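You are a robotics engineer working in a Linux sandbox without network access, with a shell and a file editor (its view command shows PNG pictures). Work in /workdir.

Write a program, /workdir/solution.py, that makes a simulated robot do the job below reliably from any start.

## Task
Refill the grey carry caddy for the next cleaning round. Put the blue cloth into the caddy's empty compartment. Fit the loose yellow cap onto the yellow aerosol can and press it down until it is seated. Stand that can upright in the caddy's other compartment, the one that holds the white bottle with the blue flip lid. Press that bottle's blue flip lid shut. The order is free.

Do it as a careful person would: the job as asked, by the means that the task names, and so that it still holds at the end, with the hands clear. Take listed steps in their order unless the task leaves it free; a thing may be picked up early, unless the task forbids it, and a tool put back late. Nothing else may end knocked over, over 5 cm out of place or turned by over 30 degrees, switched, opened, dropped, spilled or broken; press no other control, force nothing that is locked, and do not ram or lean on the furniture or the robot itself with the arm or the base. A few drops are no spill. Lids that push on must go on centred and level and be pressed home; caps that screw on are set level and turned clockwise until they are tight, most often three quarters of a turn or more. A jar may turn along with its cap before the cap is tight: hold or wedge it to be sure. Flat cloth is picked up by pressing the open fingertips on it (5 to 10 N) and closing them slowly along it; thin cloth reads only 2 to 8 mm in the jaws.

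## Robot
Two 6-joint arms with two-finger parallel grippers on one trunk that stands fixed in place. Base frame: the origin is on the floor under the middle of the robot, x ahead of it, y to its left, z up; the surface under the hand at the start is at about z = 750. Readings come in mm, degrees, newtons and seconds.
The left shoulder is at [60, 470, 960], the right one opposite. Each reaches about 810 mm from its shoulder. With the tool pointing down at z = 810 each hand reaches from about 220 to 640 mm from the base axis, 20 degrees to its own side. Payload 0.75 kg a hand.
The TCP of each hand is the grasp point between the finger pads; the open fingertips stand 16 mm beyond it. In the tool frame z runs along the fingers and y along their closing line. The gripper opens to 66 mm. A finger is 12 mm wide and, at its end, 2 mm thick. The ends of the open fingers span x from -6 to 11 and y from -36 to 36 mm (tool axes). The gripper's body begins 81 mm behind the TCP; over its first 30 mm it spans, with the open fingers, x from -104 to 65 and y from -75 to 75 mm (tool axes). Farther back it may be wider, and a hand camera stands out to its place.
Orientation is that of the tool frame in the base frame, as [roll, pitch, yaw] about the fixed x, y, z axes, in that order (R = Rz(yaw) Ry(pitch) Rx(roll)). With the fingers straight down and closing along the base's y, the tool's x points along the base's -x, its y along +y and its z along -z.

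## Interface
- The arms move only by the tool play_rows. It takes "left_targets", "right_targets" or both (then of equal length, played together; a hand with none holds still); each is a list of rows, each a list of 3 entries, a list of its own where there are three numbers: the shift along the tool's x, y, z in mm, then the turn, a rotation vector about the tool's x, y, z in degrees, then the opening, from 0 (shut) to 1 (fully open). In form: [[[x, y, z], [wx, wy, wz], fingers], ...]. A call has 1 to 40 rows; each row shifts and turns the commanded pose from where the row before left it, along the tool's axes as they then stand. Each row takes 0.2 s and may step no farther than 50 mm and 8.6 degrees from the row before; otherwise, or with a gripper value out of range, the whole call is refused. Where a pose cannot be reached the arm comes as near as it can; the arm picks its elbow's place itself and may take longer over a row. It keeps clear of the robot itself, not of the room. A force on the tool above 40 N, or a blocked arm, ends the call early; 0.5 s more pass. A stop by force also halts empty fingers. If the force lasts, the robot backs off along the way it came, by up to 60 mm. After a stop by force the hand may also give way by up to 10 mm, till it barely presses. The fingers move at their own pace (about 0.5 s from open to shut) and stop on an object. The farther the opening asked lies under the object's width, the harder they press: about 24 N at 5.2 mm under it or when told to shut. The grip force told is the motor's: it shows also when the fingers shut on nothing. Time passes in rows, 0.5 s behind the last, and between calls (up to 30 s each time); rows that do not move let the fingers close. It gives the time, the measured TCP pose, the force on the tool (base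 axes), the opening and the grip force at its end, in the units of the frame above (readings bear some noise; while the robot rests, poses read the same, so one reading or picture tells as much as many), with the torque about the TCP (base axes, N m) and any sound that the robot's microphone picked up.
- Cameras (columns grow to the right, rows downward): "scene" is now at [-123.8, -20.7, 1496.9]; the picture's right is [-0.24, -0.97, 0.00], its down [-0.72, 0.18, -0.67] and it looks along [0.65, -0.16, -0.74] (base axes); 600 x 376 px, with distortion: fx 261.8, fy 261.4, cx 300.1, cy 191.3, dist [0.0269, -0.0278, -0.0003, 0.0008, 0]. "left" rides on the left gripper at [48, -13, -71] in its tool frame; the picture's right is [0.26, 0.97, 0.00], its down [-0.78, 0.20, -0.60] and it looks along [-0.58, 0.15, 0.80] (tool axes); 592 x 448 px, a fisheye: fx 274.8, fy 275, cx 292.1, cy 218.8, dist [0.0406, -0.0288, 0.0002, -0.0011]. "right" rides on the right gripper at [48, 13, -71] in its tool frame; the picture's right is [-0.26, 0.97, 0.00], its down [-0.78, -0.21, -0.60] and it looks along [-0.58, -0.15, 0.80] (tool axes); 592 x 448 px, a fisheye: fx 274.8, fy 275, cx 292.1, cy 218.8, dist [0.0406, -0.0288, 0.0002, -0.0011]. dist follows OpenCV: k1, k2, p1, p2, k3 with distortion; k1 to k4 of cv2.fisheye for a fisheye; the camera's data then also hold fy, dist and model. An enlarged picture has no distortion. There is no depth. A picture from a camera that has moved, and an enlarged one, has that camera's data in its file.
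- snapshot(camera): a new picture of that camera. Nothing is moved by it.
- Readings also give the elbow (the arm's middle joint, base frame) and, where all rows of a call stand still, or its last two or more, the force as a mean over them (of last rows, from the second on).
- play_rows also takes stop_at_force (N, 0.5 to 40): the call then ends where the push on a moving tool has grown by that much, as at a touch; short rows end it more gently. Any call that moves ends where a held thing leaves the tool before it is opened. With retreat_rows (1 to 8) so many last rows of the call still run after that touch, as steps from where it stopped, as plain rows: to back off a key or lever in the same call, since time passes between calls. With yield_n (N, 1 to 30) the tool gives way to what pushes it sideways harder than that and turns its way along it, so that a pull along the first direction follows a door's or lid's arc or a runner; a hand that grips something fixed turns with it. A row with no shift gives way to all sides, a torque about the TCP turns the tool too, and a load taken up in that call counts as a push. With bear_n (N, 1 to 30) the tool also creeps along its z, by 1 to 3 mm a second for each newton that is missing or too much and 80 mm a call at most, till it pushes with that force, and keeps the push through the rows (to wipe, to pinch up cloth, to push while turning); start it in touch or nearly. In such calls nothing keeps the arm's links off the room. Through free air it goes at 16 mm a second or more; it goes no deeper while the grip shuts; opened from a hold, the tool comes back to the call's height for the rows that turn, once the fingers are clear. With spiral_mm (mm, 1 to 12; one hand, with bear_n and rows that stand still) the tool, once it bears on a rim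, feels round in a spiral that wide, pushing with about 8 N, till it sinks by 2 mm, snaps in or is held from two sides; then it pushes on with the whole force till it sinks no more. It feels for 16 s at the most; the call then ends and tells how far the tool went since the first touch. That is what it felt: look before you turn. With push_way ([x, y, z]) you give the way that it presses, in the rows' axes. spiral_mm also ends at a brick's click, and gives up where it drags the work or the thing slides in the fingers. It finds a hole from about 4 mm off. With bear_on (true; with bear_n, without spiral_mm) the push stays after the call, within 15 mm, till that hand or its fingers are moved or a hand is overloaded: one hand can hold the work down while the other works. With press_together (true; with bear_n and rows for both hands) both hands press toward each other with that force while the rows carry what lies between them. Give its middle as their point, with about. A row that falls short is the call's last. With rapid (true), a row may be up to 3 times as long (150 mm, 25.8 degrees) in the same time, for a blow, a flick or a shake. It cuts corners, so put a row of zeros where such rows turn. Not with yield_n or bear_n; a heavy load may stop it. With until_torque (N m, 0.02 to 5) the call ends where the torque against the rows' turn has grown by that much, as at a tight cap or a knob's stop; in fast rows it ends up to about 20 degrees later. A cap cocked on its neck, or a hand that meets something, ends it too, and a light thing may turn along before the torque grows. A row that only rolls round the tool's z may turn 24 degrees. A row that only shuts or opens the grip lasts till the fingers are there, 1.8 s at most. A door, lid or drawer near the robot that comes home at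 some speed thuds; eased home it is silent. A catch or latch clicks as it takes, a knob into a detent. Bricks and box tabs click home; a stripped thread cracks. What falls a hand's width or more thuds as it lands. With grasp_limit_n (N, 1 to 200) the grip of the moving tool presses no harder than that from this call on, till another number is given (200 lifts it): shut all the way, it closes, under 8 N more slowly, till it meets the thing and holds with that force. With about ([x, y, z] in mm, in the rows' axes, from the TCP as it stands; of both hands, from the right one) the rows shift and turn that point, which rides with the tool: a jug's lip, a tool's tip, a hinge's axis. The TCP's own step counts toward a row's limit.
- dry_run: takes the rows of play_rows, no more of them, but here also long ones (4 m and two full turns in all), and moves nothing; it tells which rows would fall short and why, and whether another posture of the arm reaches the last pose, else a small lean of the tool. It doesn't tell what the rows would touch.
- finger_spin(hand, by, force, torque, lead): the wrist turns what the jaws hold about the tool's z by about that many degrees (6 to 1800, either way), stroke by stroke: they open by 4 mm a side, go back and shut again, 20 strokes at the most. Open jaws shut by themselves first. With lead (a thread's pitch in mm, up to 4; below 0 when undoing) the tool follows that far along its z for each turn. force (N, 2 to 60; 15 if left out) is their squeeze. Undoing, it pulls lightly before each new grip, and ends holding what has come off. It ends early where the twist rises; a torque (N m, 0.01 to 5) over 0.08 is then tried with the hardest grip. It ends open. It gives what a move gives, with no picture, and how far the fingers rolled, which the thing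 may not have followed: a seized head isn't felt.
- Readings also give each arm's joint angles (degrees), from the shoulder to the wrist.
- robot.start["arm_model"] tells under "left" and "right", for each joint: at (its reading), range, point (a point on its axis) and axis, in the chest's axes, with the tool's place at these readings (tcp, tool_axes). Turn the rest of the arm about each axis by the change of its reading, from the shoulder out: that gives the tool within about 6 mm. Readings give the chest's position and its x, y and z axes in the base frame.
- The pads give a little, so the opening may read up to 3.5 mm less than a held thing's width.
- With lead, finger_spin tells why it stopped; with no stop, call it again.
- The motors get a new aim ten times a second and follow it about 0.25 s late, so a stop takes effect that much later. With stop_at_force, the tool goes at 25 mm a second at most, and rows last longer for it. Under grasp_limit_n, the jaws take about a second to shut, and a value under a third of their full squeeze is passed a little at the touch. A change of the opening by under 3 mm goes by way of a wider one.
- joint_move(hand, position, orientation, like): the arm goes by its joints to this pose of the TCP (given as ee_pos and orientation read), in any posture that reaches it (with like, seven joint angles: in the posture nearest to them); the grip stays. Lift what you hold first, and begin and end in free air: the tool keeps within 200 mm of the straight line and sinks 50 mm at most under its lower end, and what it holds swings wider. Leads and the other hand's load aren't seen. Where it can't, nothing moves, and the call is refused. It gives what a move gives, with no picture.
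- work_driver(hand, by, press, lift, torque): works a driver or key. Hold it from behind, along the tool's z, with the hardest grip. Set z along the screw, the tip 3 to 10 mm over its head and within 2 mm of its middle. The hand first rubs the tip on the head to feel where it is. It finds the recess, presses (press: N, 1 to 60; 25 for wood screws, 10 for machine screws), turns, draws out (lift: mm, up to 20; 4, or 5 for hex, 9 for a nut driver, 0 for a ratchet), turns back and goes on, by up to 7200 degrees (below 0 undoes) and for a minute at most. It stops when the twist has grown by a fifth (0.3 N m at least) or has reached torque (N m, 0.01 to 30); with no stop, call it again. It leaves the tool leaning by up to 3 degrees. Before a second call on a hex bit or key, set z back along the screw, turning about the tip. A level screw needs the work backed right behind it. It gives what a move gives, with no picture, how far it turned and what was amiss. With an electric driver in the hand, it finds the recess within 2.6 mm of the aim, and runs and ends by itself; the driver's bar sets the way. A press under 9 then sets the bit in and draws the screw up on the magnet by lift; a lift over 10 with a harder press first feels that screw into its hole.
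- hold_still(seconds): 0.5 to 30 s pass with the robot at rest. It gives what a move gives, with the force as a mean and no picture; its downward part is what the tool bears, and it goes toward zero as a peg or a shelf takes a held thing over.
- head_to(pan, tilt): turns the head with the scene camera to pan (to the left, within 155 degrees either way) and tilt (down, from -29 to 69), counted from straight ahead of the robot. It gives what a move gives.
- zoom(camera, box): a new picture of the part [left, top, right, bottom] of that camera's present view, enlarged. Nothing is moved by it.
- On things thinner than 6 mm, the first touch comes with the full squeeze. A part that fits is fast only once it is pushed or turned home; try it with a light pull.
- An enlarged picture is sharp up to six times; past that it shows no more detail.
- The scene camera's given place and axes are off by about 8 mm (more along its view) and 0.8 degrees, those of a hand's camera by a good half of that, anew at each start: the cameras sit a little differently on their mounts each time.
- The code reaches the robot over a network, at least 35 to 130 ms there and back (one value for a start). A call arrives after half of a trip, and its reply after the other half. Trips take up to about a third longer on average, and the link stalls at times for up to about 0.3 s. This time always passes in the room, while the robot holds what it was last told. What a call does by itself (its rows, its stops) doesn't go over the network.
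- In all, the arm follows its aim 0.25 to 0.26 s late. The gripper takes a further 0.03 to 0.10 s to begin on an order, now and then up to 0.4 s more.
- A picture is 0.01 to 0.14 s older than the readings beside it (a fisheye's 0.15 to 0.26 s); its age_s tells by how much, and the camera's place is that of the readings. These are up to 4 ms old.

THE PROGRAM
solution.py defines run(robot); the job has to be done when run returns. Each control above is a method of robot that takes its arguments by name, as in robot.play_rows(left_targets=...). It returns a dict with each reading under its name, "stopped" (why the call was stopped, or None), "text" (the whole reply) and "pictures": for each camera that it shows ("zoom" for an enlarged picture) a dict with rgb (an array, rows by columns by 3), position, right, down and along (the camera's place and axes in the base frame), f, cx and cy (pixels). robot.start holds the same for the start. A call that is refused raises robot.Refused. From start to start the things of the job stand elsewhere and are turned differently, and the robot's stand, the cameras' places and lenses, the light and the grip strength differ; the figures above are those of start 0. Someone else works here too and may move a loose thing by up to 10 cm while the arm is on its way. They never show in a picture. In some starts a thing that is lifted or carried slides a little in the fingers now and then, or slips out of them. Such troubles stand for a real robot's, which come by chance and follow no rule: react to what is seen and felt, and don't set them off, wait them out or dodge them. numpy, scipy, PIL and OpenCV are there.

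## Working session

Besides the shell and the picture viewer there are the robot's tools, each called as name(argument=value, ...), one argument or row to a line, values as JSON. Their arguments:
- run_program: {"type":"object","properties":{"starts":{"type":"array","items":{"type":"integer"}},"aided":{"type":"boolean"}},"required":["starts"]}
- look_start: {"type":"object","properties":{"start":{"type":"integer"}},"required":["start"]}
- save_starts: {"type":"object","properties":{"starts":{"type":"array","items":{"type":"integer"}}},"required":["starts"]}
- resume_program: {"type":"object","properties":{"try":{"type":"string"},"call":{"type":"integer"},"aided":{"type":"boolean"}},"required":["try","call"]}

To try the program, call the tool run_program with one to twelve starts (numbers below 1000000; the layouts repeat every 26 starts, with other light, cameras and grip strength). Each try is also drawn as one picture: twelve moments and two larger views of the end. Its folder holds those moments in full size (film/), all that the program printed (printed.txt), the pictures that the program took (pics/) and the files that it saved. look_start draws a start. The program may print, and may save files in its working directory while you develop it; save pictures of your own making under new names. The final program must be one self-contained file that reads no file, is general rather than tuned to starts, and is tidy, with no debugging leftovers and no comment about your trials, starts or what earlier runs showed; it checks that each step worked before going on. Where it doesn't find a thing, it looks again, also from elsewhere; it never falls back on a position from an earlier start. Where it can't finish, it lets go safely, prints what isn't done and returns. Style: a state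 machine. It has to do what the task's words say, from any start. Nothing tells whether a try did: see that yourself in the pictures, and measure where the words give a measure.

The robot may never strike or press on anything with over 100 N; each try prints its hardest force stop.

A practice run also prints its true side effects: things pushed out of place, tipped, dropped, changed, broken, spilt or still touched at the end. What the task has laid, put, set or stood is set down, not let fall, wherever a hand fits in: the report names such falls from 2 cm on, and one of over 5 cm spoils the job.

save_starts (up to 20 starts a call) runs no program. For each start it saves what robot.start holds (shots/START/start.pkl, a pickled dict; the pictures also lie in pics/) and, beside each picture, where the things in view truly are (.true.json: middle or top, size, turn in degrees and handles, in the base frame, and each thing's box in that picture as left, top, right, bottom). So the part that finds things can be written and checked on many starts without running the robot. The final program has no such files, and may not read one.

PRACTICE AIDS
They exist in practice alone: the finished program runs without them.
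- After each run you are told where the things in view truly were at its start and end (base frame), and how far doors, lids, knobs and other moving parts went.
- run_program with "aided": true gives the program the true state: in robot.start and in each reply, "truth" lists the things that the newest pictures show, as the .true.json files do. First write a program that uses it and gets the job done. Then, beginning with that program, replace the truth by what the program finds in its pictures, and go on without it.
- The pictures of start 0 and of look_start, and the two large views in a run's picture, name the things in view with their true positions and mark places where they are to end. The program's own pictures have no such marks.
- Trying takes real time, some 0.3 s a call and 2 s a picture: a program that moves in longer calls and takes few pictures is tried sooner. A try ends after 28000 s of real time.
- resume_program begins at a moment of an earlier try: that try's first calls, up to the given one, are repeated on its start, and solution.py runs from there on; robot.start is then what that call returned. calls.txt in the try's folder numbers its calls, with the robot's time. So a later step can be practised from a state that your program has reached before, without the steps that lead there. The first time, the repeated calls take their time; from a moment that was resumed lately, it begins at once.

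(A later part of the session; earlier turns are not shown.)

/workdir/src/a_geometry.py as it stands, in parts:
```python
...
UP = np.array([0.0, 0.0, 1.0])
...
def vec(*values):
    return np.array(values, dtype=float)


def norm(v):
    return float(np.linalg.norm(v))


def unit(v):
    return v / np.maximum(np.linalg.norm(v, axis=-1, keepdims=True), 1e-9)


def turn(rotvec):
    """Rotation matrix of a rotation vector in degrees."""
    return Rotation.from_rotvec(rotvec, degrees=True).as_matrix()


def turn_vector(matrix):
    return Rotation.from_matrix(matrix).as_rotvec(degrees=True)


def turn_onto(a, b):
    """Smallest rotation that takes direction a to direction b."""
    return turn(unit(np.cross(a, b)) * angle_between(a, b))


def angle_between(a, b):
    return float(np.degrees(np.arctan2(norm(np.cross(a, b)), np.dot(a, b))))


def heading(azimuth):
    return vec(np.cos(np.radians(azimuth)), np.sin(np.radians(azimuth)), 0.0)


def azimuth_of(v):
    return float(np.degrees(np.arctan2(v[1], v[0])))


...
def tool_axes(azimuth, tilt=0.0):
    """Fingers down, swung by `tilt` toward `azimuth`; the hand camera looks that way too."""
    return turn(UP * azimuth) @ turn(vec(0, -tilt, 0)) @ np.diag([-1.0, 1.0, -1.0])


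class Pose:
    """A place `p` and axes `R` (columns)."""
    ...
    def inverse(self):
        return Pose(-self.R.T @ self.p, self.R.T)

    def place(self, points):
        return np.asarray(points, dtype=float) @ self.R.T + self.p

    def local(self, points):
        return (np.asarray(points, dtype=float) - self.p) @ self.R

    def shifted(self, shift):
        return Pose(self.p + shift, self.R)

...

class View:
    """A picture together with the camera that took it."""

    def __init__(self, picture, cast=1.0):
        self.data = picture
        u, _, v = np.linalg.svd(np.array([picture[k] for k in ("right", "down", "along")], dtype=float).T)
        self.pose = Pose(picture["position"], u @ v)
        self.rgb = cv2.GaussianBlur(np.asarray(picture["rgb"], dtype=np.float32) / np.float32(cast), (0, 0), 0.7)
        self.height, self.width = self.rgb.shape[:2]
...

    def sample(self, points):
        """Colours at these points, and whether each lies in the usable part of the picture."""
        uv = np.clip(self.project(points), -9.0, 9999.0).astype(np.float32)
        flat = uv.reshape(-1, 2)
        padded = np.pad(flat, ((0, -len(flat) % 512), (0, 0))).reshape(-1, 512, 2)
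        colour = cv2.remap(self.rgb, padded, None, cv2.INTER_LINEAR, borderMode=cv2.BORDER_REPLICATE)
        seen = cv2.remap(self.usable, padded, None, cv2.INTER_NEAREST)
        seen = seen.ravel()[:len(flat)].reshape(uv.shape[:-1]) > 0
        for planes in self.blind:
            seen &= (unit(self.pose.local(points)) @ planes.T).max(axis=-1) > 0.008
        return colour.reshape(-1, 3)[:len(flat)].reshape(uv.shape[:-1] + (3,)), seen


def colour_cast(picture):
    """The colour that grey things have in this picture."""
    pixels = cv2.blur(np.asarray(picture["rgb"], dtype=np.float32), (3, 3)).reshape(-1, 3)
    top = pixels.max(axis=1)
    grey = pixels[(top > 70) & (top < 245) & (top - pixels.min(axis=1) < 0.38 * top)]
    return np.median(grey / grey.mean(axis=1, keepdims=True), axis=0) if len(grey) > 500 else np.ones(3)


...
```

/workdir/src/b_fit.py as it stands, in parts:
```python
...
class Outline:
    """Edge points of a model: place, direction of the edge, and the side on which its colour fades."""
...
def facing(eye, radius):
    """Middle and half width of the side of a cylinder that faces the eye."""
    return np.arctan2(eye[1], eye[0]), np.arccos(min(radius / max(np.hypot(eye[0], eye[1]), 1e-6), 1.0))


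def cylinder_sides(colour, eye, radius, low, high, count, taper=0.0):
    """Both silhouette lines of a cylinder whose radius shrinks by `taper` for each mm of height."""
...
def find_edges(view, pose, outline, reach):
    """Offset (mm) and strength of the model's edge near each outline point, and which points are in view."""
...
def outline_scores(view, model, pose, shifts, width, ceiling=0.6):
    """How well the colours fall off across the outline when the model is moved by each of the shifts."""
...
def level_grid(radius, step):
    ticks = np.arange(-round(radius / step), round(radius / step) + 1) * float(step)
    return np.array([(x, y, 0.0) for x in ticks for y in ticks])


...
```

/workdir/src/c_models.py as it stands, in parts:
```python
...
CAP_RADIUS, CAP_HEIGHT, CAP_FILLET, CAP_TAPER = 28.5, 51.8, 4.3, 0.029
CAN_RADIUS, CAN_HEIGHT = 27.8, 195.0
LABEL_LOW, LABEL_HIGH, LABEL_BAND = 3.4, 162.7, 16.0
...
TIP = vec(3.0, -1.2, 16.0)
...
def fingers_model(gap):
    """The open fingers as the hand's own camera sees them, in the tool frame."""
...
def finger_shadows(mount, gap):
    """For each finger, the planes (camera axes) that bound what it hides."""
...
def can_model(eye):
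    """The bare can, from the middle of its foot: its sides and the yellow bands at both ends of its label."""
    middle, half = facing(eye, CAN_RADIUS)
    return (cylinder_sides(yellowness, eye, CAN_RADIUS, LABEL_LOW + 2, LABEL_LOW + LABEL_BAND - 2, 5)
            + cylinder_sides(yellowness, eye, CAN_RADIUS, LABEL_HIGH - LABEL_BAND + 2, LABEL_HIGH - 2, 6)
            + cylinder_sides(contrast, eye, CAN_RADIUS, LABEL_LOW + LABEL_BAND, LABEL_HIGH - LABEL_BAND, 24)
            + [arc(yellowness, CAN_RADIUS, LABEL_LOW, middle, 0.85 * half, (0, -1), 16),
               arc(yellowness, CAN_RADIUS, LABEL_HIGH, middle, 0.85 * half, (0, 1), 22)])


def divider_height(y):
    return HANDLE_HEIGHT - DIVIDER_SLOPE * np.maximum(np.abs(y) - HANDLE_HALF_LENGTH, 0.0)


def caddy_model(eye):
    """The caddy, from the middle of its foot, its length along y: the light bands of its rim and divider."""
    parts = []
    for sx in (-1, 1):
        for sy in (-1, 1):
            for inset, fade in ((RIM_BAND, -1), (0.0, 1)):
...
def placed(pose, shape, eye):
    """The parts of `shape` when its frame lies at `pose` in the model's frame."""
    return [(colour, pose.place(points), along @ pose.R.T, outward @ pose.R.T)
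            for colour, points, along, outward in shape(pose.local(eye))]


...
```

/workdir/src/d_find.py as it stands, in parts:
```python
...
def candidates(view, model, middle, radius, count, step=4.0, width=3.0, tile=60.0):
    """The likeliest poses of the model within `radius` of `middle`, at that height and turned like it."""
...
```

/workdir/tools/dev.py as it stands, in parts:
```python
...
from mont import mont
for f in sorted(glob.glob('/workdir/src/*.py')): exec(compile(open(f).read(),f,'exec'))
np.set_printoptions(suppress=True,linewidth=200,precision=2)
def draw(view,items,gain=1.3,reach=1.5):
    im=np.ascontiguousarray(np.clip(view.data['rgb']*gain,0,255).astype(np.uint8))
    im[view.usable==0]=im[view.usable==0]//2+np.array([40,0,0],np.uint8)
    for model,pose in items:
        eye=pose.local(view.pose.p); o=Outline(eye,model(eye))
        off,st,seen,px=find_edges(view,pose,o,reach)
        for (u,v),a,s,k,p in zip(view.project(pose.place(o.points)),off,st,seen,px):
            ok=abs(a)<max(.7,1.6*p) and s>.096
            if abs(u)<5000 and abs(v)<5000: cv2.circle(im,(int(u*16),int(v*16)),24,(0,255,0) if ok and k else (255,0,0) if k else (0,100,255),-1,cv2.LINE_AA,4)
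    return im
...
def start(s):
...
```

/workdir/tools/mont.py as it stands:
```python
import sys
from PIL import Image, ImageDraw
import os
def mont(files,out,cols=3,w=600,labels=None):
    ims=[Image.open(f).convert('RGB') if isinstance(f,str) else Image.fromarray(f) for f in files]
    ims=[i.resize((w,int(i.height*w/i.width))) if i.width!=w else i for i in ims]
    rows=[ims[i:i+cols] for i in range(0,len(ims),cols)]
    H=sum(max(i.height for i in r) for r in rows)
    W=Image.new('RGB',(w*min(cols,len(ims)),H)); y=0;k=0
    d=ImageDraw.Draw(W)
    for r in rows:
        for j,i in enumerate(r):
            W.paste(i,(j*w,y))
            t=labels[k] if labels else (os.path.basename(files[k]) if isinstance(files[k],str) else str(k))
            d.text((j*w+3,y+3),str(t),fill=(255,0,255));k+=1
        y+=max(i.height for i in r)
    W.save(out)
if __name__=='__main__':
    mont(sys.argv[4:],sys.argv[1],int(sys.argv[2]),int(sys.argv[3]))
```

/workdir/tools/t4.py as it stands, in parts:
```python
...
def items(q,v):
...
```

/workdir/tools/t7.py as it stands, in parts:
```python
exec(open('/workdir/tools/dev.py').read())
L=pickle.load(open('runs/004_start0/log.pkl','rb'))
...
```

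View /workdir/view/a.png

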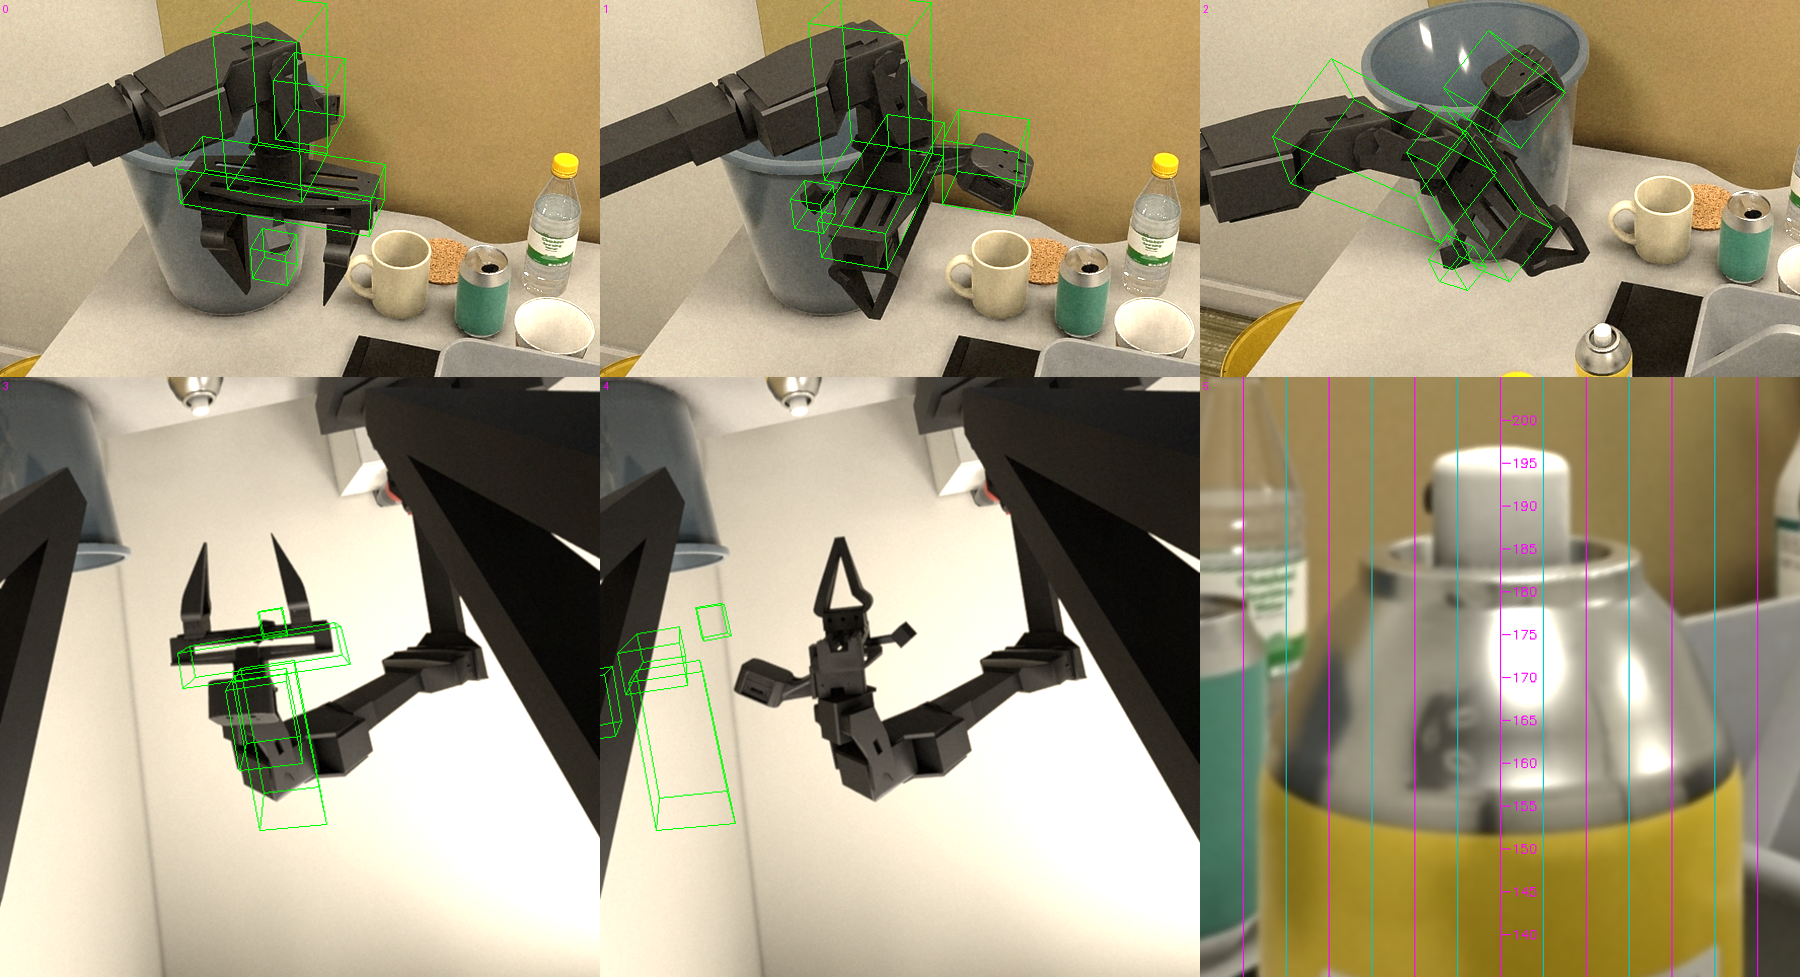

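```bash
cd /workdir; python3 - <<'E'
s=open('src/a_geometry.py').read()
a=s.index('class View:'); b=s.index('    def sample(')
s=s[:a]+'''class Lens:
    """Maps points in a camera's axes to pixels."""

    def __init__(self, picture):
        self.model, self.dist = picture.get("model"), picture.get("dist")
        self.focal = vec(picture["f"], picture.get("fy", picture["f"]))
        self.centre = vec(picture["cx"], picture["cy"])
        self.size = vec(*np.shape(picture["rgb"])[1::-1])

    def project(self, points):
        x, y, z = np.moveaxis(points, -1, 0)
        k = self.dist
        if self.model == "fisheye":
            r = np.hypot(x, y) + 1e-9
            t = np.minimum(np.arctan2(r, z), 1.4)
            scale = t * (1 + k[0] * t ** 2 + k[1] * t ** 4 + k[2] * t ** 6 + k[3] * t ** 8) / r
            a, b = x * scale, y * scale
        else:
            a, b = x / np.maximum(z, 1e-3), y / np.maximum(z, 1e-3)
            if self.model is not None:
                r2 = np.minimum(a * a + b * b, 2.2)
                scale = 1 + k[0] * r2 + k[1] * r2 ** 2 + k[4] * r2 ** 3
                a, b = (a * scale + 2 * k[2] * a * b + k[3] * (r2 + 2 * a * a),
                        b * scale + 2 * k[3] * a * b + k[2] * (r2 + 2 * b * b))
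        return np.stack([a, b], axis=-1) * self.focal + self.centre


def camera_pose(picture):
    u, _, v = np.linalg.svd(np.array([picture[k] for k in ("right", "down", "along")], dtype=float).T)
    return Pose(picture["position"], u @ v)


class View:
    """A picture, freed of its colour cast, with the pose of its camera and the cones in which that is blind."""

    def __init__(self, picture, cast=1.0, pose=None, blind=()):
        self.lens, self.blind = Lens(picture), blind
        self.pose = camera_pose(picture) if pose is None else pose
        self.rgb = cv2.GaussianBlur(np.asarray(picture["rgb"], dtype=np.float32) / np.float32(cast), (0, 0), 0.7)
        self.usable = np.ones(self.rgb.shape[:2], dtype=np.uint8)
        if self.lens.model == "fisheye":
            rows, columns = np.indices(self.usable.shape)
            self.usable[np.hypot(columns - picture["cx"], rows - picture["cy"]) > 1.09 * picture["f"]] = 0

    def project(self, points):
        return self.lens.project(self.pose.local(points))

'''+s[b:]
open('src/a_geometry.py','w').write(s)
s=open('src/c_models.py').read()
s=s.replace('''               arc(yellowness, CAN_RADIUS, LABEL_HIGH, middle, 0.85 * half, (0, 1), 22)])
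''','''               arc(yellowness, CAN_RADIUS, LABEL_HIGH, middle, 0.85 * half, (0, 1), 22)])


def capped_can_model(eye):
    """The can with its cap on, from the middle of its foot."""
    middle, half = facing(eye, CAN_RADIUS)
    cap = placed(Pose(UP * CAP_SEAT), cap_model, eye)
    return (cap[:-2] + cap[-1:]
            + cylinder_sides(yellowness, eye, CAN_RADIUS, LABEL_LOW + 2, LABEL_LOW + LABEL_BAND - 2, 5)
            + cylinder_sides(contrast, eye, CAN_RADIUS, LABEL_LOW + LABEL_BAND, CAP_SEAT - 3, 24)
            + [arc(yellowness, CAN_RADIUS, LABEL_LOW, middle, 0.85 * half, (0, -1), 16)])
''').replace("CAN_RADIUS, CAN_HEIGHT = 27.8, 195.0","CAN_RADIUS, CAN_HEIGHT, CAP_SEAT = 27.8, 195.0, 160.0")
open('src/c_models.py','w').write(s)
s=open('tools/dev.py').read()
s=s.replace("np.clip(view.data['rgb']*gain","np.clip(view.rgb*gain").replace("sorted(glob.glob('/workdir/src/*.py'))","sorted(glob.glob('/workdir/src/[a-y]_*.py'))")
open('tools/dev.py','w').write(s)
E
cat > src/e_robot.py <<'E'


# ---------------------------------------------------------------- the robot

class Setback(Exception):
    """A step did not work out."""


class Link:
    """The robot, with its newest readings."""

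    def __init__(self, robot):
        self.robot, self.state = robot, robot.start

    def call(self, name, **arguments):
        try:
            reply = getattr(self.robot, name)(**arguments)
        except self.robot.Refused as refusal:
            raise Setback(f"{name} was refused: {refusal}") from refusal
        if "left_ee_pos" in reply:
            self.state = reply
        return reply


class Camera:
    """Takes whole and enlarged pictures; subclasses tell where the camera truly is."""

    def __init__(self, link, name):
        picture = link.state["pictures"][name]
        self.link, self.name, self.lens, self.cast = link, name, Lens(picture), colour_cast(picture)

    def whole(self):
        picture = self.link.call("snapshot", camera=self.name)["pictures"][self.name]
        self.cast = colour_cast(picture)
        return self.view(picture)

    def close(self, points):
        """An enlarged picture that holds these points, as far as they are in sight."""
        uv, size = self.lens.project(self.pose().local(points)), self.lens.size
        low, high = np.clip(uv.min(axis=0), 0, size), np.clip(uv.max(axis=0), 0, size)
        half = np.minimum(np.maximum(high - low, size / 6), size) / 2
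        middle = np.clip((low + high) / 2, half, size - half)
        box = [int(v) for v in np.concatenate([middle - half, middle + half])]
        return self.view(self.link.call("zoom", camera=self.name, box=box)["pictures"]["zoom"])


class SceneCamera(Camera):
    def __init__(self, link):
        super().__init__(link, "scene")
        self.read, self.correction = camera_pose(link.state["pictures"]["scene"]), Pose(vec(0, 0, 0))

    def pose(self):
        return self.correction @ self.read

    def view(self, picture):
        self.read = camera_pose(picture)
        return View(picture, self.cast, self.pose())


class HandCamera(Camera):
    def __init__(self, link, arm):
        super().__init__(link, arm.side)
        self.arm = arm
        self.told_mount = self.mount = arm.read.inverse() @ camera_pose(link.state["pictures"][arm.side])
        self.tool, self.masked = arm.read, False

    def pose(self):
        return self.arm.pose @ self.mount

    def view(self, picture):
        self.tool = self.arm.believed(camera_pose(picture) @ self.told_mount.inverse())
        blind = finger_shadows(self.mount, self.arm.gap) if self.masked and self.arm.gap > 40 else ()
        return View(picture, self.cast, self.tool @ self.mount, blind)

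    def calibrate(self):
        """Finds where the camera sits on the hand from the look of the open fingers."""
        self.mount, self.masked = self.told_mount, False
        model, origin = fingers_model(self.arm.gap), Pose(vec(0, 0, 0))
        tips = [TIP + vec(x, y, z) for x in (-20, 18) for y in (-48, 48) for z in (-8, 0)]
        views = [self.whole(), self.close(self.arm.pose.place(tips))]
        for view in views:
            view.pose = self.told_mount
        shifts = np.concatenate([level_grid(14, 1) + UP * z for z in range(-16, 17, 2)])
        guess = origin.shifted(shifts[np.argmax(outline_scores(views[0], model, origin, shifts, 1.0))])
        fit = refine(views, model, guess, (6, 6, 6, 0.4, 0.4, 0.4), (3, 2, 1, 1, 0.6), origin)
        self.mount, self.masked = fit.pose.inverse() @ self.told_mount, True
        return fit.support > 0.7


class Arm:
    """One arm. Its `pose` is the read one, turned by the lean that its camera has shown the readings to miss."""

    def __init__(self, link, side):
        self.link, self.side = link, side
        model = link.state["arm_model"][side]
        shoulder, elbow, wrist, tcp = (vec(*p) for p in (model["point"][1], model["point"][3], model["point"][5], model["tcp"]))
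        self.shoulder = shoulder + link.state["chest position"]
        self.upper, self.fore, self.hand = norm(elbow - shoulder), norm(wrist - elbow), norm(tcp - wrist)
        self.lean, self.command, self.opening = np.eye(3), self.read, 1.0
        self.camera = HandCamera(link, self)

    @property
    def read(self):
        state = self.link.state
        return Pose(state[self.side + "_ee_pos"],
                    Rotation.from_euler("xyz", state[self.side + "_orientation"], degrees=True).as_matrix())

    @property
    def pose(self):
        return self.believed(self.read)

    @property
    def tip(self):
        return self.pose.place(TIP)

    @property
    def gap(self):
        return float(self.link.state[self.side + "_finger_gap"])

    @property
    def force(self):
        return vec(*self.link.state[self.side + "_contact_force"])

    def believed(self, read):
        return Pose(read.p, self.lean @ read.R)

    def level_by(self, thing):
        """Corrects the lean by a thing that was just seen and truly stands upright; gives its corrected pose."""
        about, fix = self.camera.tool.p, turn_onto(thing.axis, UP)
        self.lean = fix @ self.lean
        return Pose(about + fix @ (thing.p - about), fix @ thing.R)

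    def posture(self, pose):
        """The arm's stretch (mm), its wrist's bend and rolls (degrees), and the wrist's and elbow's places."""
        wrist = pose.p - pose.axis * self.hand
        reach = wrist - self.shoulder
        stretch, out = norm(reach), heading(azimuth_of(reach))
        cosine = (self.fore ** 2 + stretch ** 2 - self.upper ** 2) / (2 * self.fore * stretch)
        rise = np.arctan2(reach[2], reach @ out) - np.arccos(np.clip(cosine, -1, 1))
        forearm = out * np.cos(rise) + UP * np.sin(rise)
        level, hinge = np.cross(UP, out), unit(np.cross(forearm, pose.axis))
        rolls = [np.degrees(np.arctan2(np.cross(a, b) @ axis, a @ b))
                 for a, b, axis in ((level, hinge, forearm), (hinge, pose.R[:, 1], pose.axis))]
        return stretch, angle_between(forearm, pose.axis), rolls, wrist, wrist - forearm * self.fore

    def play(self, rows, **options):
        reply = self.link.call("play_rows", **{self.side + "_targets": rows}, **options)
        astray = (norm(self.command.p - self.read.p) > 25 or norm(turn_vector(self.command.R.T @ self.read.R)) > 4.5)
        if reply["stopped"] or astray or "bear_n" in options:
            self.command = self.read
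        return reply

    def drive(self, commands, step, **options):
        """Leads the commanded pose along straight lines through the given ones."""
        rows = []
        for command in commands:
            shift, rotation = command.p - self.command.p, turn_vector(self.command.R.T @ command.R)
            count = int(np.ceil(max(norm(shift) / step, norm(rotation) / min(7.0, step / 3.5), 1.0)))
            rows += [[((self.command.R @ turn(rotation * i / count)).T @ shift / count).tolist(),
                      (rotation / count).tolist(), self.opening] for i in range(count)]
            self.command = command
        for first in range(0, len(rows), 40):
            reply = self.play(rows[first:first + 40], **options)
            if reply["stopped"]:
                break
        return reply

    def move(self, *targets, step=35.0):
        """Moves through free air."""
        reply = self.drive([Pose(t.p, self.lean.T @ t.R) for t in targets], step)
        if reply["stopped"]:
            raise Setback(f"the {self.side} arm was stopped: {reply['stopped']}")
        if norm(targets[-1].p - self.pose.p) > 30:
            raise Setback(f"the {self.side} arm fell short of its aim")

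    def nudge(self, shift, rotation=(0, 0, 0), step=10.0, **options):
        """Shifts and turns the command as it stands, so that the joints' lag is carried along."""
        return self.drive([Pose(self.command.p + shift, turn(vec(*rotation)) @ self.command.R)], step, **options)

    def settle(self, target, tolerance=1.0, height_tolerance=1.5, tries=7):
        """Works the joints' friction off until the readings are at the target."""
        gain = 1.0
        for _ in range(tries):
            before = self.pose
            error, rotation = target.p - before.p, turn_vector(target.R @ before.R.T)
            if norm(error[:2]) < tolerance and abs(error[2]) < height_tolerance and norm(rotation) < 0.7:
                return
            reply = self.nudge(error * min(gain, max(1.0, 4.0 / max(norm(error), 0.1))), rotation * 0.8)
            if reply["stopped"]:
                raise Setback(f"the {self.side} arm was stopped: {reply['stopped']}")
            gain = gain * 1.6 if (self.pose.p - before.p) @ error < 0.35 * (error @ error) else 1.0

    def creep(self, target, stride=10.0):
        """Goes to the target in short strides, each of which makes up for the drift of the one before."""
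        origin = self.pose.p
        count = int(np.ceil(norm(target.p - origin) / stride))
        for i in range(1, count + 1):
            reply = self.nudge(origin + (target.p - origin) * i / count - self.pose.p,
                               0.5 * turn_vector(target.R @ self.pose.R.T), step=stride)
            if reply["stopped"]:
                raise Setback(f"the {self.side} arm was stopped: {reply['stopped']}")

    def set_fingers(self, opening, steps=1, **options):
        values = np.linspace(self.opening, opening, steps + 1)[1:]
        self.opening = float(opening)
        return self.play([[[0, 0, 0], [0, 0, 0], float(v)] for v in values], **options)


def with_tip_at(point, axes):
    """The tool pose with these axes whose fingertips' middle lies at the point."""
    return Pose(point - axes @ TIP, axes)


def extent(pose, radius, low, high):
    """Points round an upright thing, to frame a picture of it."""
    return pose.place([heading(a) * radius + UP * z for a in range(0, 360, 30) for z in (low, high)])
E
cat > src/z_dev.py <<'E'


# ---- development hooks
import pickle as _pk
_LOG = []
np.set_printoptions(suppress=True, linewidth=200, precision=1)
_call = Link.call
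VERBOSE = True
def _logged_call(self, name, **a):
    r = _call(self, name, **a)
    self.n = getattr(self, 'n', 0) + 1
    if 'truth' in r: self.truth = r['truth']
    if name == 'play_rows' and VERBOSE:
        h = 'left' if 'left_targets' in a else 'right'
        known = ('time', 'left_', 'right_', 'chest', 'head', 'left j', 'right j')
        extra = [l for l in r['text'].split('\n') if not l.startswith(known)]
        print('   #%d %.1f %s%d' % (self.n, r['time'], h[0], len(a[h + '_targets'])), r[h + '_ee_pos'], r[h + '_orientation'], 'F', r[h + '_contact_force'], 'gap', r[h + '_finger_gap'], r[h + '_gripper_force'], 'q6', r[h + '_joint angles'][5], {k: v for k, v in a.items() if 'targets' not in k} or '', extra or '')
    return r
Link.call = _logged_call
_refine = refine
def refine(views, model, pose, spread, *a, **k):
    f = _refine(views, model, pose, spread, *a, **k)
    name = getattr(model, '__qualname__', '?').split('.')[0]
    if VERBOSE: print('      fit%d %s' % (len(_LOG), name), f.pose.p, 'tilt', turn_vector(f.pose.R), 'sup %.2f vis %.2f' % (f.support, f.visible), 'from', pose.p)
    ims = []
    for v in views:
        if not hasattr(v, '_saved'):
            v._saved = dict(rgb=np.clip(v.rgb, 0, 255).astype(np.uint8), lens=dict(v.lens.__dict__), blind=v.blind)
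        eye = f.pose.local(v.pose.p); o = Outline(eye, model(eye)); off, st, seen, px = find_edges(v, f.pose, o, 1.5)
        ims.append(dict(view=v._saved, pose=(v.pose.p, v.pose.R), uv=v.project(f.pose.place(o.points)).astype(np.float32), ok=(np.abs(off) < np.maximum(.7, 1.6 * px)) & (st > .096), seen=seen))
    _LOG.append(dict(name=name, views=ims, start=(pose.p, pose.R), fit=(f.pose.p, f.pose.R), support=f.support, visible=f.visible, spread=spread))
    return f
_run = run
def run(robot):
    try:
        _run(robot)
    finally:
        _pk.dump(_LOG, open('fits.pkl', 'wb'))
E
cat > tools/fits.py <<'E'
import sys,pickle,glob,cv2,numpy as np
sys.path.insert(0,'/workdir/tools')
from mont import mont
d=sorted(glob.glob('/workdir/runs/%s*'%sys.argv[1]))[-1]; L=pickle.load(open(d+'/fits.pkl','rb')); ims=[];lab=[]
for i in map(int,sys.argv[2:]):
    f=L[i]
    for v in f['views'][-1:]:
        im=np.ascontiguousarray(np.clip(v['view']['rgb']*1.3,0,255).astype(np.uint8))
        for (u,w),ok,k in zip(v['uv'],v['ok'],v['seen']):
            if abs(u)<5000 and abs(w)<5000: cv2.circle(im,(int(u*16),int(w*16)),26,(0,255,0) if ok and k else (255,0,0) if k else (0,100,255),-1,cv2.LINE_AA,4)
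        ims.append(im); lab.append('%d %s %.2f'%(i,f['name'],f['support']))
mont(ims,'/workdir/view/a.png',4,400,lab)
E
cat > exp1.py <<'E'


def look(arm, model, guess, radius, low, high, search=0, tilt=2.0):
    views = []
    if search:
        views.append(arm.camera.whole())
        guess = candidates(views[0], model, guess, search, 1)[0][0]
        guess = refine(views, model, guess, (20, 20, 12, tilt, tilt, .01), (10, 8, 6, 4, 3)).pose
    views.append(arm.camera.close(extent(guess, radius + 12, low - 10, high + 10)))
    return refine(views, model, guess, (20, 20, 12, tilt, tilt, .01))


def run(robot):
    link = Link(robot); scene = SceneCamera(link); L, R = Arm(link, 'left'), Arm(link, 'right')
    T = {t['name']: t for t in robot.start['truth']}
    cad = vec(*T['carry caddy']['centre'][:2], 750); cap = Pose(cad + [-20, 360, 0]); can = Pose(vec(*T['furniture polish can']['centre'][:2], 750))
    link.call('head_to', pan=0, tilt=52); scene.whole()
    az = -20; A = tool_axes(az, 15)
    L.move(with_tip_at(cap.p + UP * 260 - heading(az) * 30, A))
    L.move(with_tip_at(cap.p + UP * 130 - heading(az) * 30, A))
    print('calib', L.camera.calibrate(), L.camera.mount.p)
    cap = L.level_by(look(L, cap_model, cap, 29, 0, 52, 60, 4).pose)
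    t = with_tip_at(cap.p + UP * 70, A); L.move(t, step=20); L.settle(t)
    cap = L.level_by(look(L, cap_model, cap, 29, 0, 52, 20).pose)
    t = with_tip_at(cap.p + UP * 62, A); L.settle(t)
    t = with_tip_at(cap.p + UP * 24 + heading(az) * 2, A); L.creep(t); L.settle(t)
    f = look(L, cap_model, cap, 29, 0, 52); cap = L.level_by(f.pose); print('cap - tip', cap.p - L.tip)
    t = with_tip_at(cap.p + UP * 24 + heading(az) * 2, A); L.settle(t)
    L.set_fingers(0.0)
    f = look(L, cap_model, cap, 29, 0, 52); held = L.camera.tool.inverse() @ f.pose; print('held', held.p, held.axis * 57.3)
    L.move(L.pose.shifted(UP * 250), step=25)
    f = look(L, cap_model, L.pose @ held, 29, 0, 52); held = L.camera.tool.inverse() @ f.pose; print('held', held.p, held.axis * 57.3)
    def pose_for(bottom, az):
        axes = tool_axes(az, 15); axes = turn_onto(axes @ held.axis, UP) @ axes
        return Pose(bottom - axes @ held.p, axes)
    az = -45
    L.move(pose_for(can.p + UP * 250 - heading(az) * 40, az))
    can = L.level_by(look(L, can_model, can, 29, 0, 165, 60, 4).pose)
    t = pose_for(can.p + UP * 235 - heading(az) * 18, az); L.move(t, step=20); L.settle(t)
    can = L.level_by(look(L, can_model, can, 29, 0, 165).pose)
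    for z in (205, 185, 172):
        t = pose_for(can.p + UP * z, az); L.creep(t); L.settle(t)
        f = look(L, can_model, can, 29, 0, 165, tilt=1); print('can', f.pose.p - can.p)
        scene.close(extent(can, 50, 100, 260))
    for i in range(16):
        r = L.nudge(-UP * 2 + (t.p - L.pose.p) * [.7, .7, 0])
        print('cap bottom', (L.pose @ held).p - can.p, 'cmd', L.command.p - L.read.p)
        if L.force[2] > 30: break
        if i % 4 == 3: scene.close(extent(can, 50, 100, 260))
    f = look(L, cap_model, L.pose @ held, 29, 0, 52); h2 = L.camera.tool.inverse() @ f.pose; print('held', h2.p, h2.axis * 57.3)
    L.move(L.pose)
    L.set_fingers(1.0)
    L.move(L.pose.shifted(UP * 80), step=20)
    scene.close(extent(can, 50, 0, 260))
E
cat > build.sh <<'E'
#!/bin/bash
# build.sh [final | dev | experiment.py]
cd /workdir
case "$1" in
  final) cat src/[a-y]_*.py > solution.py;;
  dev) cat src/[a-y]_*.py src/z_dev.py > solution.py;;
  *) cat src/[a-y]_*.py "$1" src/z_dev.py > solution.py;;
esac
python3 -c "import ast;ast.parse(open('/workdir/solution.py').read())"
E
chmod +x build.sh; ./build.sh exp1.py; python3 -c "
import pickle" ; grep -o '"truth.\{60\}' -r runs/005_start0/printed.txt | head -1; python3 -c "
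import pickle;L=pickle.load(open('/workdir/runs/005_start0/log.pkl','rb'));print(type(L[0]['truth']))"
```

```text
<class 'list'>
```

run_program(
  starts=[3],
  aided=true,
)

```text
start 3: the program ran to its end; ended at 61 s after 87 calls; force stops 0; side effects: none; picture: runs/006_start3/film.png
truly, at the start (base frame, mm): cleaning cloth middle [370.0, -502.0, 753.0], its own corners [[232.0, -382.0, 753.0], [249.0, -638.0, 753.0], [507.0, -622.0, 754.0], [490.0, -365.0, 755.0]], 100% lying open; caddy top [381.0, -140.0, 755.0], turned -90.0 degrees; furniture polish can middle [226.0, 166.0, 847.0], turned 71.0 degrees; cream cleaner flip lid middle [532.0, -251.0, 977.0], turned to 120.0 degrees (shut 0.0, open 150.0); cream cleaner middle [498.0, -250.0, 857.0], turned -90.0 degrees; carry caddy middle [440.0, -140.0, 856.0], turned -90.0 degrees
truly, at the end (base frame, mm): cleaning cloth middle [370.0, -502.0, 753.0], its own corners [[232.0, -382.0, 753.0], [249.0, -638.0, 753.0], [507.0, -622.0, 754.0], [490.0, -365.0, 755.0]], 100% lying open; caddy top [381.0, -140.0, 755.0], turned -90.0 degrees; furniture polish can middle [226.0, 167.0, 847.0], turned 71.0 degrees; cream cleaner flip lid middle [532.0, -251.0, 977.0], turned to 120.0 degrees (shut 0.0, open 150.0); lid middle [209.0, 29.0, 776.0], turned -18.0 degrees; cream cleaner middle [498.0, -250.0, 857.0], turned -90.0 degrees; carry caddy middle [440.0, -140.0, 856.0], turned -90.0 degrees; spare bin bag middle [558.0, 75.0, 761.0]
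truly, parts that move: cream cleaner flip lid turns from 0 (shut) to 150 (open) degrees: 120 at the start, 120 to 120 on the way, 120 at the end
[-2.3  1.  -2.6]
   #66 47.6 l1 [238.9, 121.2, 959.1] [-179.8, 18.8, 135.0] F [3.2, -5.5, 7.3] gap 55.2 27.8 q6 50.6  
cap bottom [ -0.4  -0.2 168.2] cmd [-1.5  0.2 -0. ]
   #68 48.5 l1 [238.9, 121.4, 958.0] [-179.8, 18.8, 135.0] F [1.4, -4.5, 6.1] gap 55.2 26.9 q6 50.2  
cap bottom [ -0.4   0.  167.1] cmd [-1.1  0.1 -0.9]
   #69 49.2 l1 [239.0, 120.9, 957.5] [-179.7, 19.0, 135.0] F [1.1, -3.6, 6.9] gap 55.2 27.3 q6 49.9  
cap bottom [ -0.2  -0.6 166.6] cmd [-0.9  0.5 -2.4]
   #70 50.0 l1 [239.1, 120.5, 956.2] [-179.6, 19.3, 134.9] F [0.0, -4.3, 8.3] gap 55.2 27.4 q6 49.3  
cap bottom [ -0.   -1.2 165.3] cmd [-0.7  1.2 -3.1]
   #71 50.8 l1 [239.4, 119.9, 956.0] [-179.5, 19.5, 134.9] F [1.6, -6.6, 9.3] gap 55.2 26.8 q6 49.0  
cap bottom [  0.3  -2.  165.1] cmd [-0.8  2.3 -4.9]
   #73 51.6 l1 [239.6, 119.1, 955.7] [-179.3, 19.8, 134.9] F [2.1, -8.9, 11.7] gap 55.2 27.0 q6 48.5  
cap bottom [  0.6  -3.  164.8] cmd [-1.1  4.1 -6.6]
   #74 52.4 l1 [240.2, 120.0, 953.4] [-179.4, 19.9, 134.9] F [3.6, -12.4, 12.7] gap 55.4 27.4 q6 47.9  
cap bottom [  1.2  -2.1 162.5] cmd [-1.8  4.7 -6.3]
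   #75 53.1 l1 [240.1, 121.1, 951.3] [-179.5, 20.0, 134.7] F [4.5, -11.8, 13.7] gap 55.2 27.1 q6 47.5  
cap bottom [  1.2  -1.  160.4] cmd [-2.3  4.6 -6.2]
   #76 53.9 l1 [239.6, 122.0, 949.4] [-179.5, 19.9, 134.7] F [4.0, -9.5, 11.9] gap 55.2 26.9 q6 47.1  
cap bottom [  0.7  -0.1 158.5] cmd [-2.3  3.8 -6.3]
   #78 54.7 l1 [239.7, 122.4, 948.1] [-179.6, 20.0, 134.6] F [3.1, -8.5, 13.3] gap 55.2 26.7 q6 46.7  
cap bottom [  0.9   0.3 157.2] cmd [-2.6  2.9 -7. ]
   #79 55.5 l1 [239.8, 122.2, 948.0] [-179.5, 20.1, 134.8] F [2.0, -2.7, 12.6] gap 55.2 26.9 q6 46.6  
cap bottom [  1.    0.  157.1] cmd [-2.9  2.3 -8.9]
   #80 56.2 l1 [240.3, 121.0, 946.9] [-179.4, 20.4, 134.9] F [3.8, -4.6, 13.7] gap 55.2 27.2 q6 46.0  
cap bottom [  1.6  -1.3 156. ] cmd [-3.7  2.9 -9.8]
   #81 57.0 l1 [240.0, 121.3, 944.4] [-179.4, 20.3, 135.0] F [2.2, -3.7, 14.2] gap 55.2 27.1 q6 45.7  
cap bottom [  1.2  -1.  153.5] cmd [-4.   2.8 -9.3]
      fit14 cap_model [238.3 120.8 901.7] tilt [ -2.   -0.9 -25. ] sup 0.39 vis 0.81 from [239.7 119.3 905.9]
held [12.6 -1.8 40.2] [-14.2   0.7 -55.5]
   #84 57.9 l1 [240.9, 122.2, 944.1] [-179.9, 20.3, 134.6] F [-0.5, 2.6, 1.3] gap 55.2 26.7 q6 45.8  
   #85 58.9 l1 [241.3, 122.4, 944.0] [179.9, 20.4, 134.7] F [2.4, -3.0, 5.3] gap 66.0 0.1 q6 45.8  ['heard: thud']
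   #86 60.5 l4 [241.5, 123.7, 1008.1] [178.5, 18.3, 134.4] F [1.8, -0.2, -9.5] gap 66.0 0.0 q6 61.0
```

```bash
cd /workdir; cut -c1-170 runs/006_start3/printed.txt | head -75; python3 tools/fits.py 006 2 4 5 6 7 8 9 10 11 12 13 14
```

```text
   #3 3.7 l9 [389.1, 236.0, 1025.2] [179.3, 14.3, 160.0] F [-11.7, 8.8, -6.3] gap 66.0 0.0 q6 68.8  
   #4 5.0 l4 [393.7, 232.0, 901.7] [179.6, 15.3, 159.9] F [2.3, -0.5, 6.3] gap 66.0 0.0 q6 45.0  
      fit0 fingers_model [ 1.2  0.9 -0. ] tilt [-0.1  0.  -0.2] sup 0.64 vis 0.96 from [ 2.  0. -2.]
calib False [ 46.4 -13.9 -72.1]
      fit1 cap_model [424.9 215.8 749.5] tilt [ 0.5 -1.8  0. ] sup 0.93 vis 1.00 from [424. 216. 750.]
      fit2 cap_model [424.2 215.9 751.7] tilt [-0.6 -2.8  0. ] sup 0.79 vis 1.00 from [424.9 215.8 749.5]
   #9 7.3 l4 [413.2, 222.1, 836.8] [179.0, 17.0, 159.2] F [-11.2, 7.4, 3.7] gap 66.0 0.1 q6 33.2  
   #10 8.1 l1 [417.3, 219.6, 835.7] [179.3, 18.0, 160.0] F [-11.1, 8.1, 3.2] gap 66.0 0.1 q6 32.1  
   #11 8.9 l1 [416.5, 218.3, 835.6] [179.8, 17.8, 160.2] F [-10.1, 6.4, 2.0] gap 66.0 0.0 q6 32.1  
      fit3 cap_model [417.6 214.3 750.4] tilt [0.1 0.3 0. ] sup 0.96 vis 1.00 from [417.1 213.5 750.2]
      fit4 cap_model [417.7 214.6 751. ] tilt [-0.3  0.2  0. ] sup 0.72 vis 1.00 from [417.6 214.3 750.4]
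   #14 9.9 l1 [417.2, 217.5, 830.5] [179.8, 17.7, 160.2] F [-10.7, 9.2, 4.7] gap 66.0 0.1 q6 31.5  
   #15 10.7 l1 [419.3, 216.4, 822.0] [179.9, 17.9, 160.2] F [-6.8, 5.8, 3.7] gap 66.0 0.0 q6 30.0  
   #16 11.6 l2 [421.4, 213.0, 813.4] [-179.4, 18.6, 159.8] F [1.9, -2.7, 5.3] gap 66.0 0.0 q6 27.6  
   #17 12.6 l2 [419.1, 216.8, 801.0] [-179.9, 18.2, 160.0] F [3.4, -2.7, 6.3] gap 66.0 0.1 q6 26.0  
   #18 13.3 l1 [418.2, 217.5, 791.0] [179.9, 17.8, 160.1] F [0.4, 0.9, 5.9] gap 66.0 0.0 q6 25.0  
   #19 14.1 l1 [417.7, 217.7, 788.9] [179.9, 17.6, 160.1] F [-5.7, 5.3, 5.7] gap 66.0 0.0 q6 24.9  
   #20 14.9 l1 [417.8, 217.2, 789.4] [179.8, 17.4, 160.0] F [-10.7, 9.5, 3.4] gap 66.0 0.1 q6 25.4  
   #21 15.6 l1 [418.9, 214.0, 791.3] [-179.6, 17.2, 160.1] F [-11.1, 7.8, 1.6] gap 66.0 0.1 q6 26.0  
   #22 16.4 l1 [421.5, 214.1, 792.2] [180.0, 17.9, 159.7] F [1.1, -1.8, 2.5] gap 66.0 0.0 q6 25.5  
   #23 17.1 l1 [419.2, 215.9, 789.8] [180.0, 17.8, 159.8] F [6.0, -6.6, 1.3] gap 66.0 0.3 q6 24.9  
      fit5 cap_model [417.7 215.1 750.2] tilt [ 0.  -0.1  0. ] sup 0.81 vis 0.92 from [418.  215.1 750.9]
cap - tip [ -2.3   0.7 -23.3]
   #25 18.7 l1 [418.5, 216.0, 789.5] [-179.9, 17.7, 159.9] F [-2.1, 1.0, 0.2] gap 55.9 30.0 q6 25.0  
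      fit6 cap_model [418.4 215.  750.6] tilt [-0.3  0.3  0. ] sup 0.87 vis 0.77 from [417.7 215.1 750.2]
held [10.1 -1.1 37.3] [-14.9   0.2 -55.3]
   #27 21.4 l10 [419.2, 216.7, 1021.1] [179.0, 15.7, 160.1] F [0.1, 0.5, -8.7] gap 55.9 29.1 q6 68.1  
      fit7 cap_model [418.4 216.7 982.6] tilt [1.6 1.3 0.5] sup 0.93 vis 0.77 from [417.6 216.7 982.5]
held [ 9.7 -1.3 37.4] [-14.5  -0.1 -55.4]
   #29 23.4 l7 [201.9, 192.1, 1031.8] [177.8, 16.4, 134.6] F [7.3, -12.5, 3.5] gap 55.2 27.6 q6 68.2  
      fit8 can_model [240.  117.7 752.5] tilt [-1.6  1.6  0. ] sup 0.29 vis 0.94 from [242. 122. 750.]
      fit9 can_model [246.2 116.6 754.6] tilt [-0.6 -0.2 -0. ] sup 0.13 vis 0.91 from [240.  117.7 752.5]
   #32 25.1 l4 [230.8, 137.2, 1023.3] [178.2, 17.2, 134.7] F [-5.6, 11.1, -5.6] gap 55.2 27.1 q6 65.1  
   #33 26.1 l1 [234.5, 131.4, 1027.7] [179.0, 17.7, 134.4] F [-3.4, 5.7, -0.7] gap 55.2 27.2 q6 65.0  
   #34 26.8 l1 [234.8, 130.9, 1027.9] [179.1, 17.9, 134.7] F [3.0, -5.2, 5.4] gap 55.2 27.5 q6 64.8  
   #35 27.7 l1 [233.7, 133.7, 1022.4] [178.9, 17.3, 134.8] F [3.8, -7.2, 1.1] gap 55.2 26.9 q6 64.6  
   #36 28.4 l1 [232.8, 135.3, 1021.9] [178.7, 16.8, 134.9] F [0.5, -0.5, -7.5] gap 55.2 26.8 q6 65.2  
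   #37 29.2 l1 [232.1, 134.4, 1023.7] [179.0, 16.9, 134.5] F [-0.9, -3.2, -6.3] gap 55.2 27.2 q6 65.1  
   #38 29.9 l1 [232.7, 132.1, 1027.5] [179.3, 17.6, 134.6] F [0.1, -1.6, -9.0] gap 55.2 27.1 q6 65.1  
   #39 30.7 l1 [233.8, 132.6, 1030.4] [179.3, 18.1, 134.8] F [4.7, -9.6, -0.2] gap 55.2 27.5 q6 65.0  
      fit10 can_model [238.  113.9 752.7] tilt [-1.3  0.1  0. ] sup 0.16 vis 1.00 from [245.1 119.8 753.6]
   #41 31.6 l1 [235.4, 129.4, 1028.5] [179.8, 19.3, 134.8] F [3.5, -10.5, 5.2] gap 55.2 27.3 q6 63.1  
   #42 32.5 l2 [236.3, 127.9, 1021.1] [-179.6, 20.0, 135.0] F [-0.3, -1.4, 6.4] gap 55.2 27.7 q6 60.6  
   #43 33.5 l2 [237.7, 124.5, 1005.6] [-179.4, 19.6, 135.2] F [-0.8, -1.6, 7.0] gap 55.2 27.1 q6 58.1  
   #44 34.5 l2 [239.9, 121.8, 994.8] [-179.8, 18.9, 135.0] F [-0.6, 1.2, 5.2] gap 55.2 27.6 q6 57.2  
      fit11 can_model [236.9 118.4 752.5] tilt [ 0.3 -0.1  0. ] sup 0.17 vis 1.00 from [238.5 120.3 752.4]
can [-1.6 -1.9  0.1]
   #47 35.4 l1 [239.9, 121.5, 986.1] [-179.8, 19.0, 135.0] F [1.2, -2.2, 8.1] gap 55.2 27.6 q6 55.4  
   #48 36.4 l2 [239.6, 120.3, 975.7] [-179.5, 18.7, 135.1] F [-0.8, -2.1, 6.7] gap 55.2 27.3 q6 53.7  
   #49 37.1 l1 [240.1, 121.8, 974.3] [-179.8, 18.6, 135.0] F [1.0, -3.1, 6.3] gap 55.2 27.1 q6 53.7  
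   #50 37.9 l1 [240.1, 121.9, 974.1] [-179.8, 18.6, 135.0] F [0.0, 1.0, 0.8] gap 55.2 26.9 q6 53.7  
   #51 38.7 l1 [238.0, 123.4, 973.5] [179.9, 18.0, 135.0] F [-3.0, 8.7, -5.0] gap 55.2 27.4 q6 54.4  
   #52 39.5 l1 [238.0, 121.9, 976.3] [179.9, 18.1, 135.0] F [-6.3, 10.7, -3.9] gap 55.2 27.8 q6 54.8  
   #53 40.3 l1 [239.5, 120.9, 977.1] [-179.8, 18.4, 135.2] F [-5.0, 9.9, -1.6] gap 55.2 27.1 q6 54.4  
      fit12 can_model [241.1 115.9 757.1] tilt [-0.6  0.1  0. ] sup 0.19 vis 1.00 from [238.5 120.3 752.4]
can [ 2.7 -4.4  4.7]
   #56 41.2 l1 [241.1, 117.3, 976.2] [-179.4, 19.3, 135.2] F [-0.6, -1.7, 7.5] gap 55.2 26.8 q6 53.2  
   #57 42.2 l2 [239.5, 120.8, 963.7] [-179.3, 19.4, 135.1] F [0.5, -3.0, 7.8] gap 55.2 27.0 q6 50.5  
   #58 42.9 l1 [239.5, 123.0, 959.3] [-180.0, 18.4, 134.9] F [-2.3, 7.2, 0.9] gap 55.2 27.0 q6 51.0  
   #59 43.7 l1 [238.7, 123.8, 958.8] [179.9, 18.0, 135.0] F [-5.4, 11.7, -4.9] gap 55.2 27.0 q6 51.5  
   #60 44.4 l1 [239.6, 121.6, 963.4] [180.0, 18.3, 135.0] F [-3.6, 11.2, -3.3] gap 55.2 27.8 q6 52.1  
      fit13 can_model [239.7 121.8 761.9] tilt [ 0.3 -0.1  0. ] sup 0.27 vis 1.00 from [238.5 120.3 752.4]
can [1.2 1.5 9.6]
   #63 45.4 l1 [239.7, 120.7, 963.7] [-179.9, 18.5, 135.1] F [-2.2, 7.3, 1.5] gap 55.2 27.9 q6 51.9  
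cap bottom [  0.3  -0.5 172.7] cmd [-0.8 -3.   1.4]
   #64 46.1 l1 [240.2, 119.5, 963.9] [-179.8, 18.8, 135.1] F [1.7, 1.2, 4.1] gap 55.2 27.8 q6 51.5  
cap bottom [  0.9  -1.9 173. ] cmd [-1.5 -1.4 -0.8]
   #65 46.9 l1 [240.4, 118.4, 963.7] [-179.7, 19.1, 135.1] F [1.4, -2.0, 6.8] gap 55.2 26.3 q6 51.1  
cap bottom [  1.2  -3.2 172.8] cmd [-2.3  1.  -2.6]
   #66 47.6 l1 [238.9, 121.2, 959.1] [-179.8, 18.8, 135.0] F [3.2, -5.5, 7.3] gap 55.2 27.8 q6 50.6  
cap bottom [ -0.4  -0.2 168.2] cmd [-1.5  0.2 -0. ]
   #68 48.5 l1 [238.9, 121.4, 958.0] [-179.8, 18.8, 135.0] F [1.4, -4.5, 6.1] gap 55.2 26.9 q6 50.2  
cap bottom [ -0.4   0.  167.1] cmd [-1.1  0.1 -0.9]
   #69 49.2 l1 [239.0, 120.9, 957.5] [-179.7, 19.0, 135.0] F [1.1, -3.6, 6.9] gap 55.2 27.3 q6 49.9  
cap bottom [ -0.2  -0.6 166.6] cmd [-0.9  0.5 -2.4]
```

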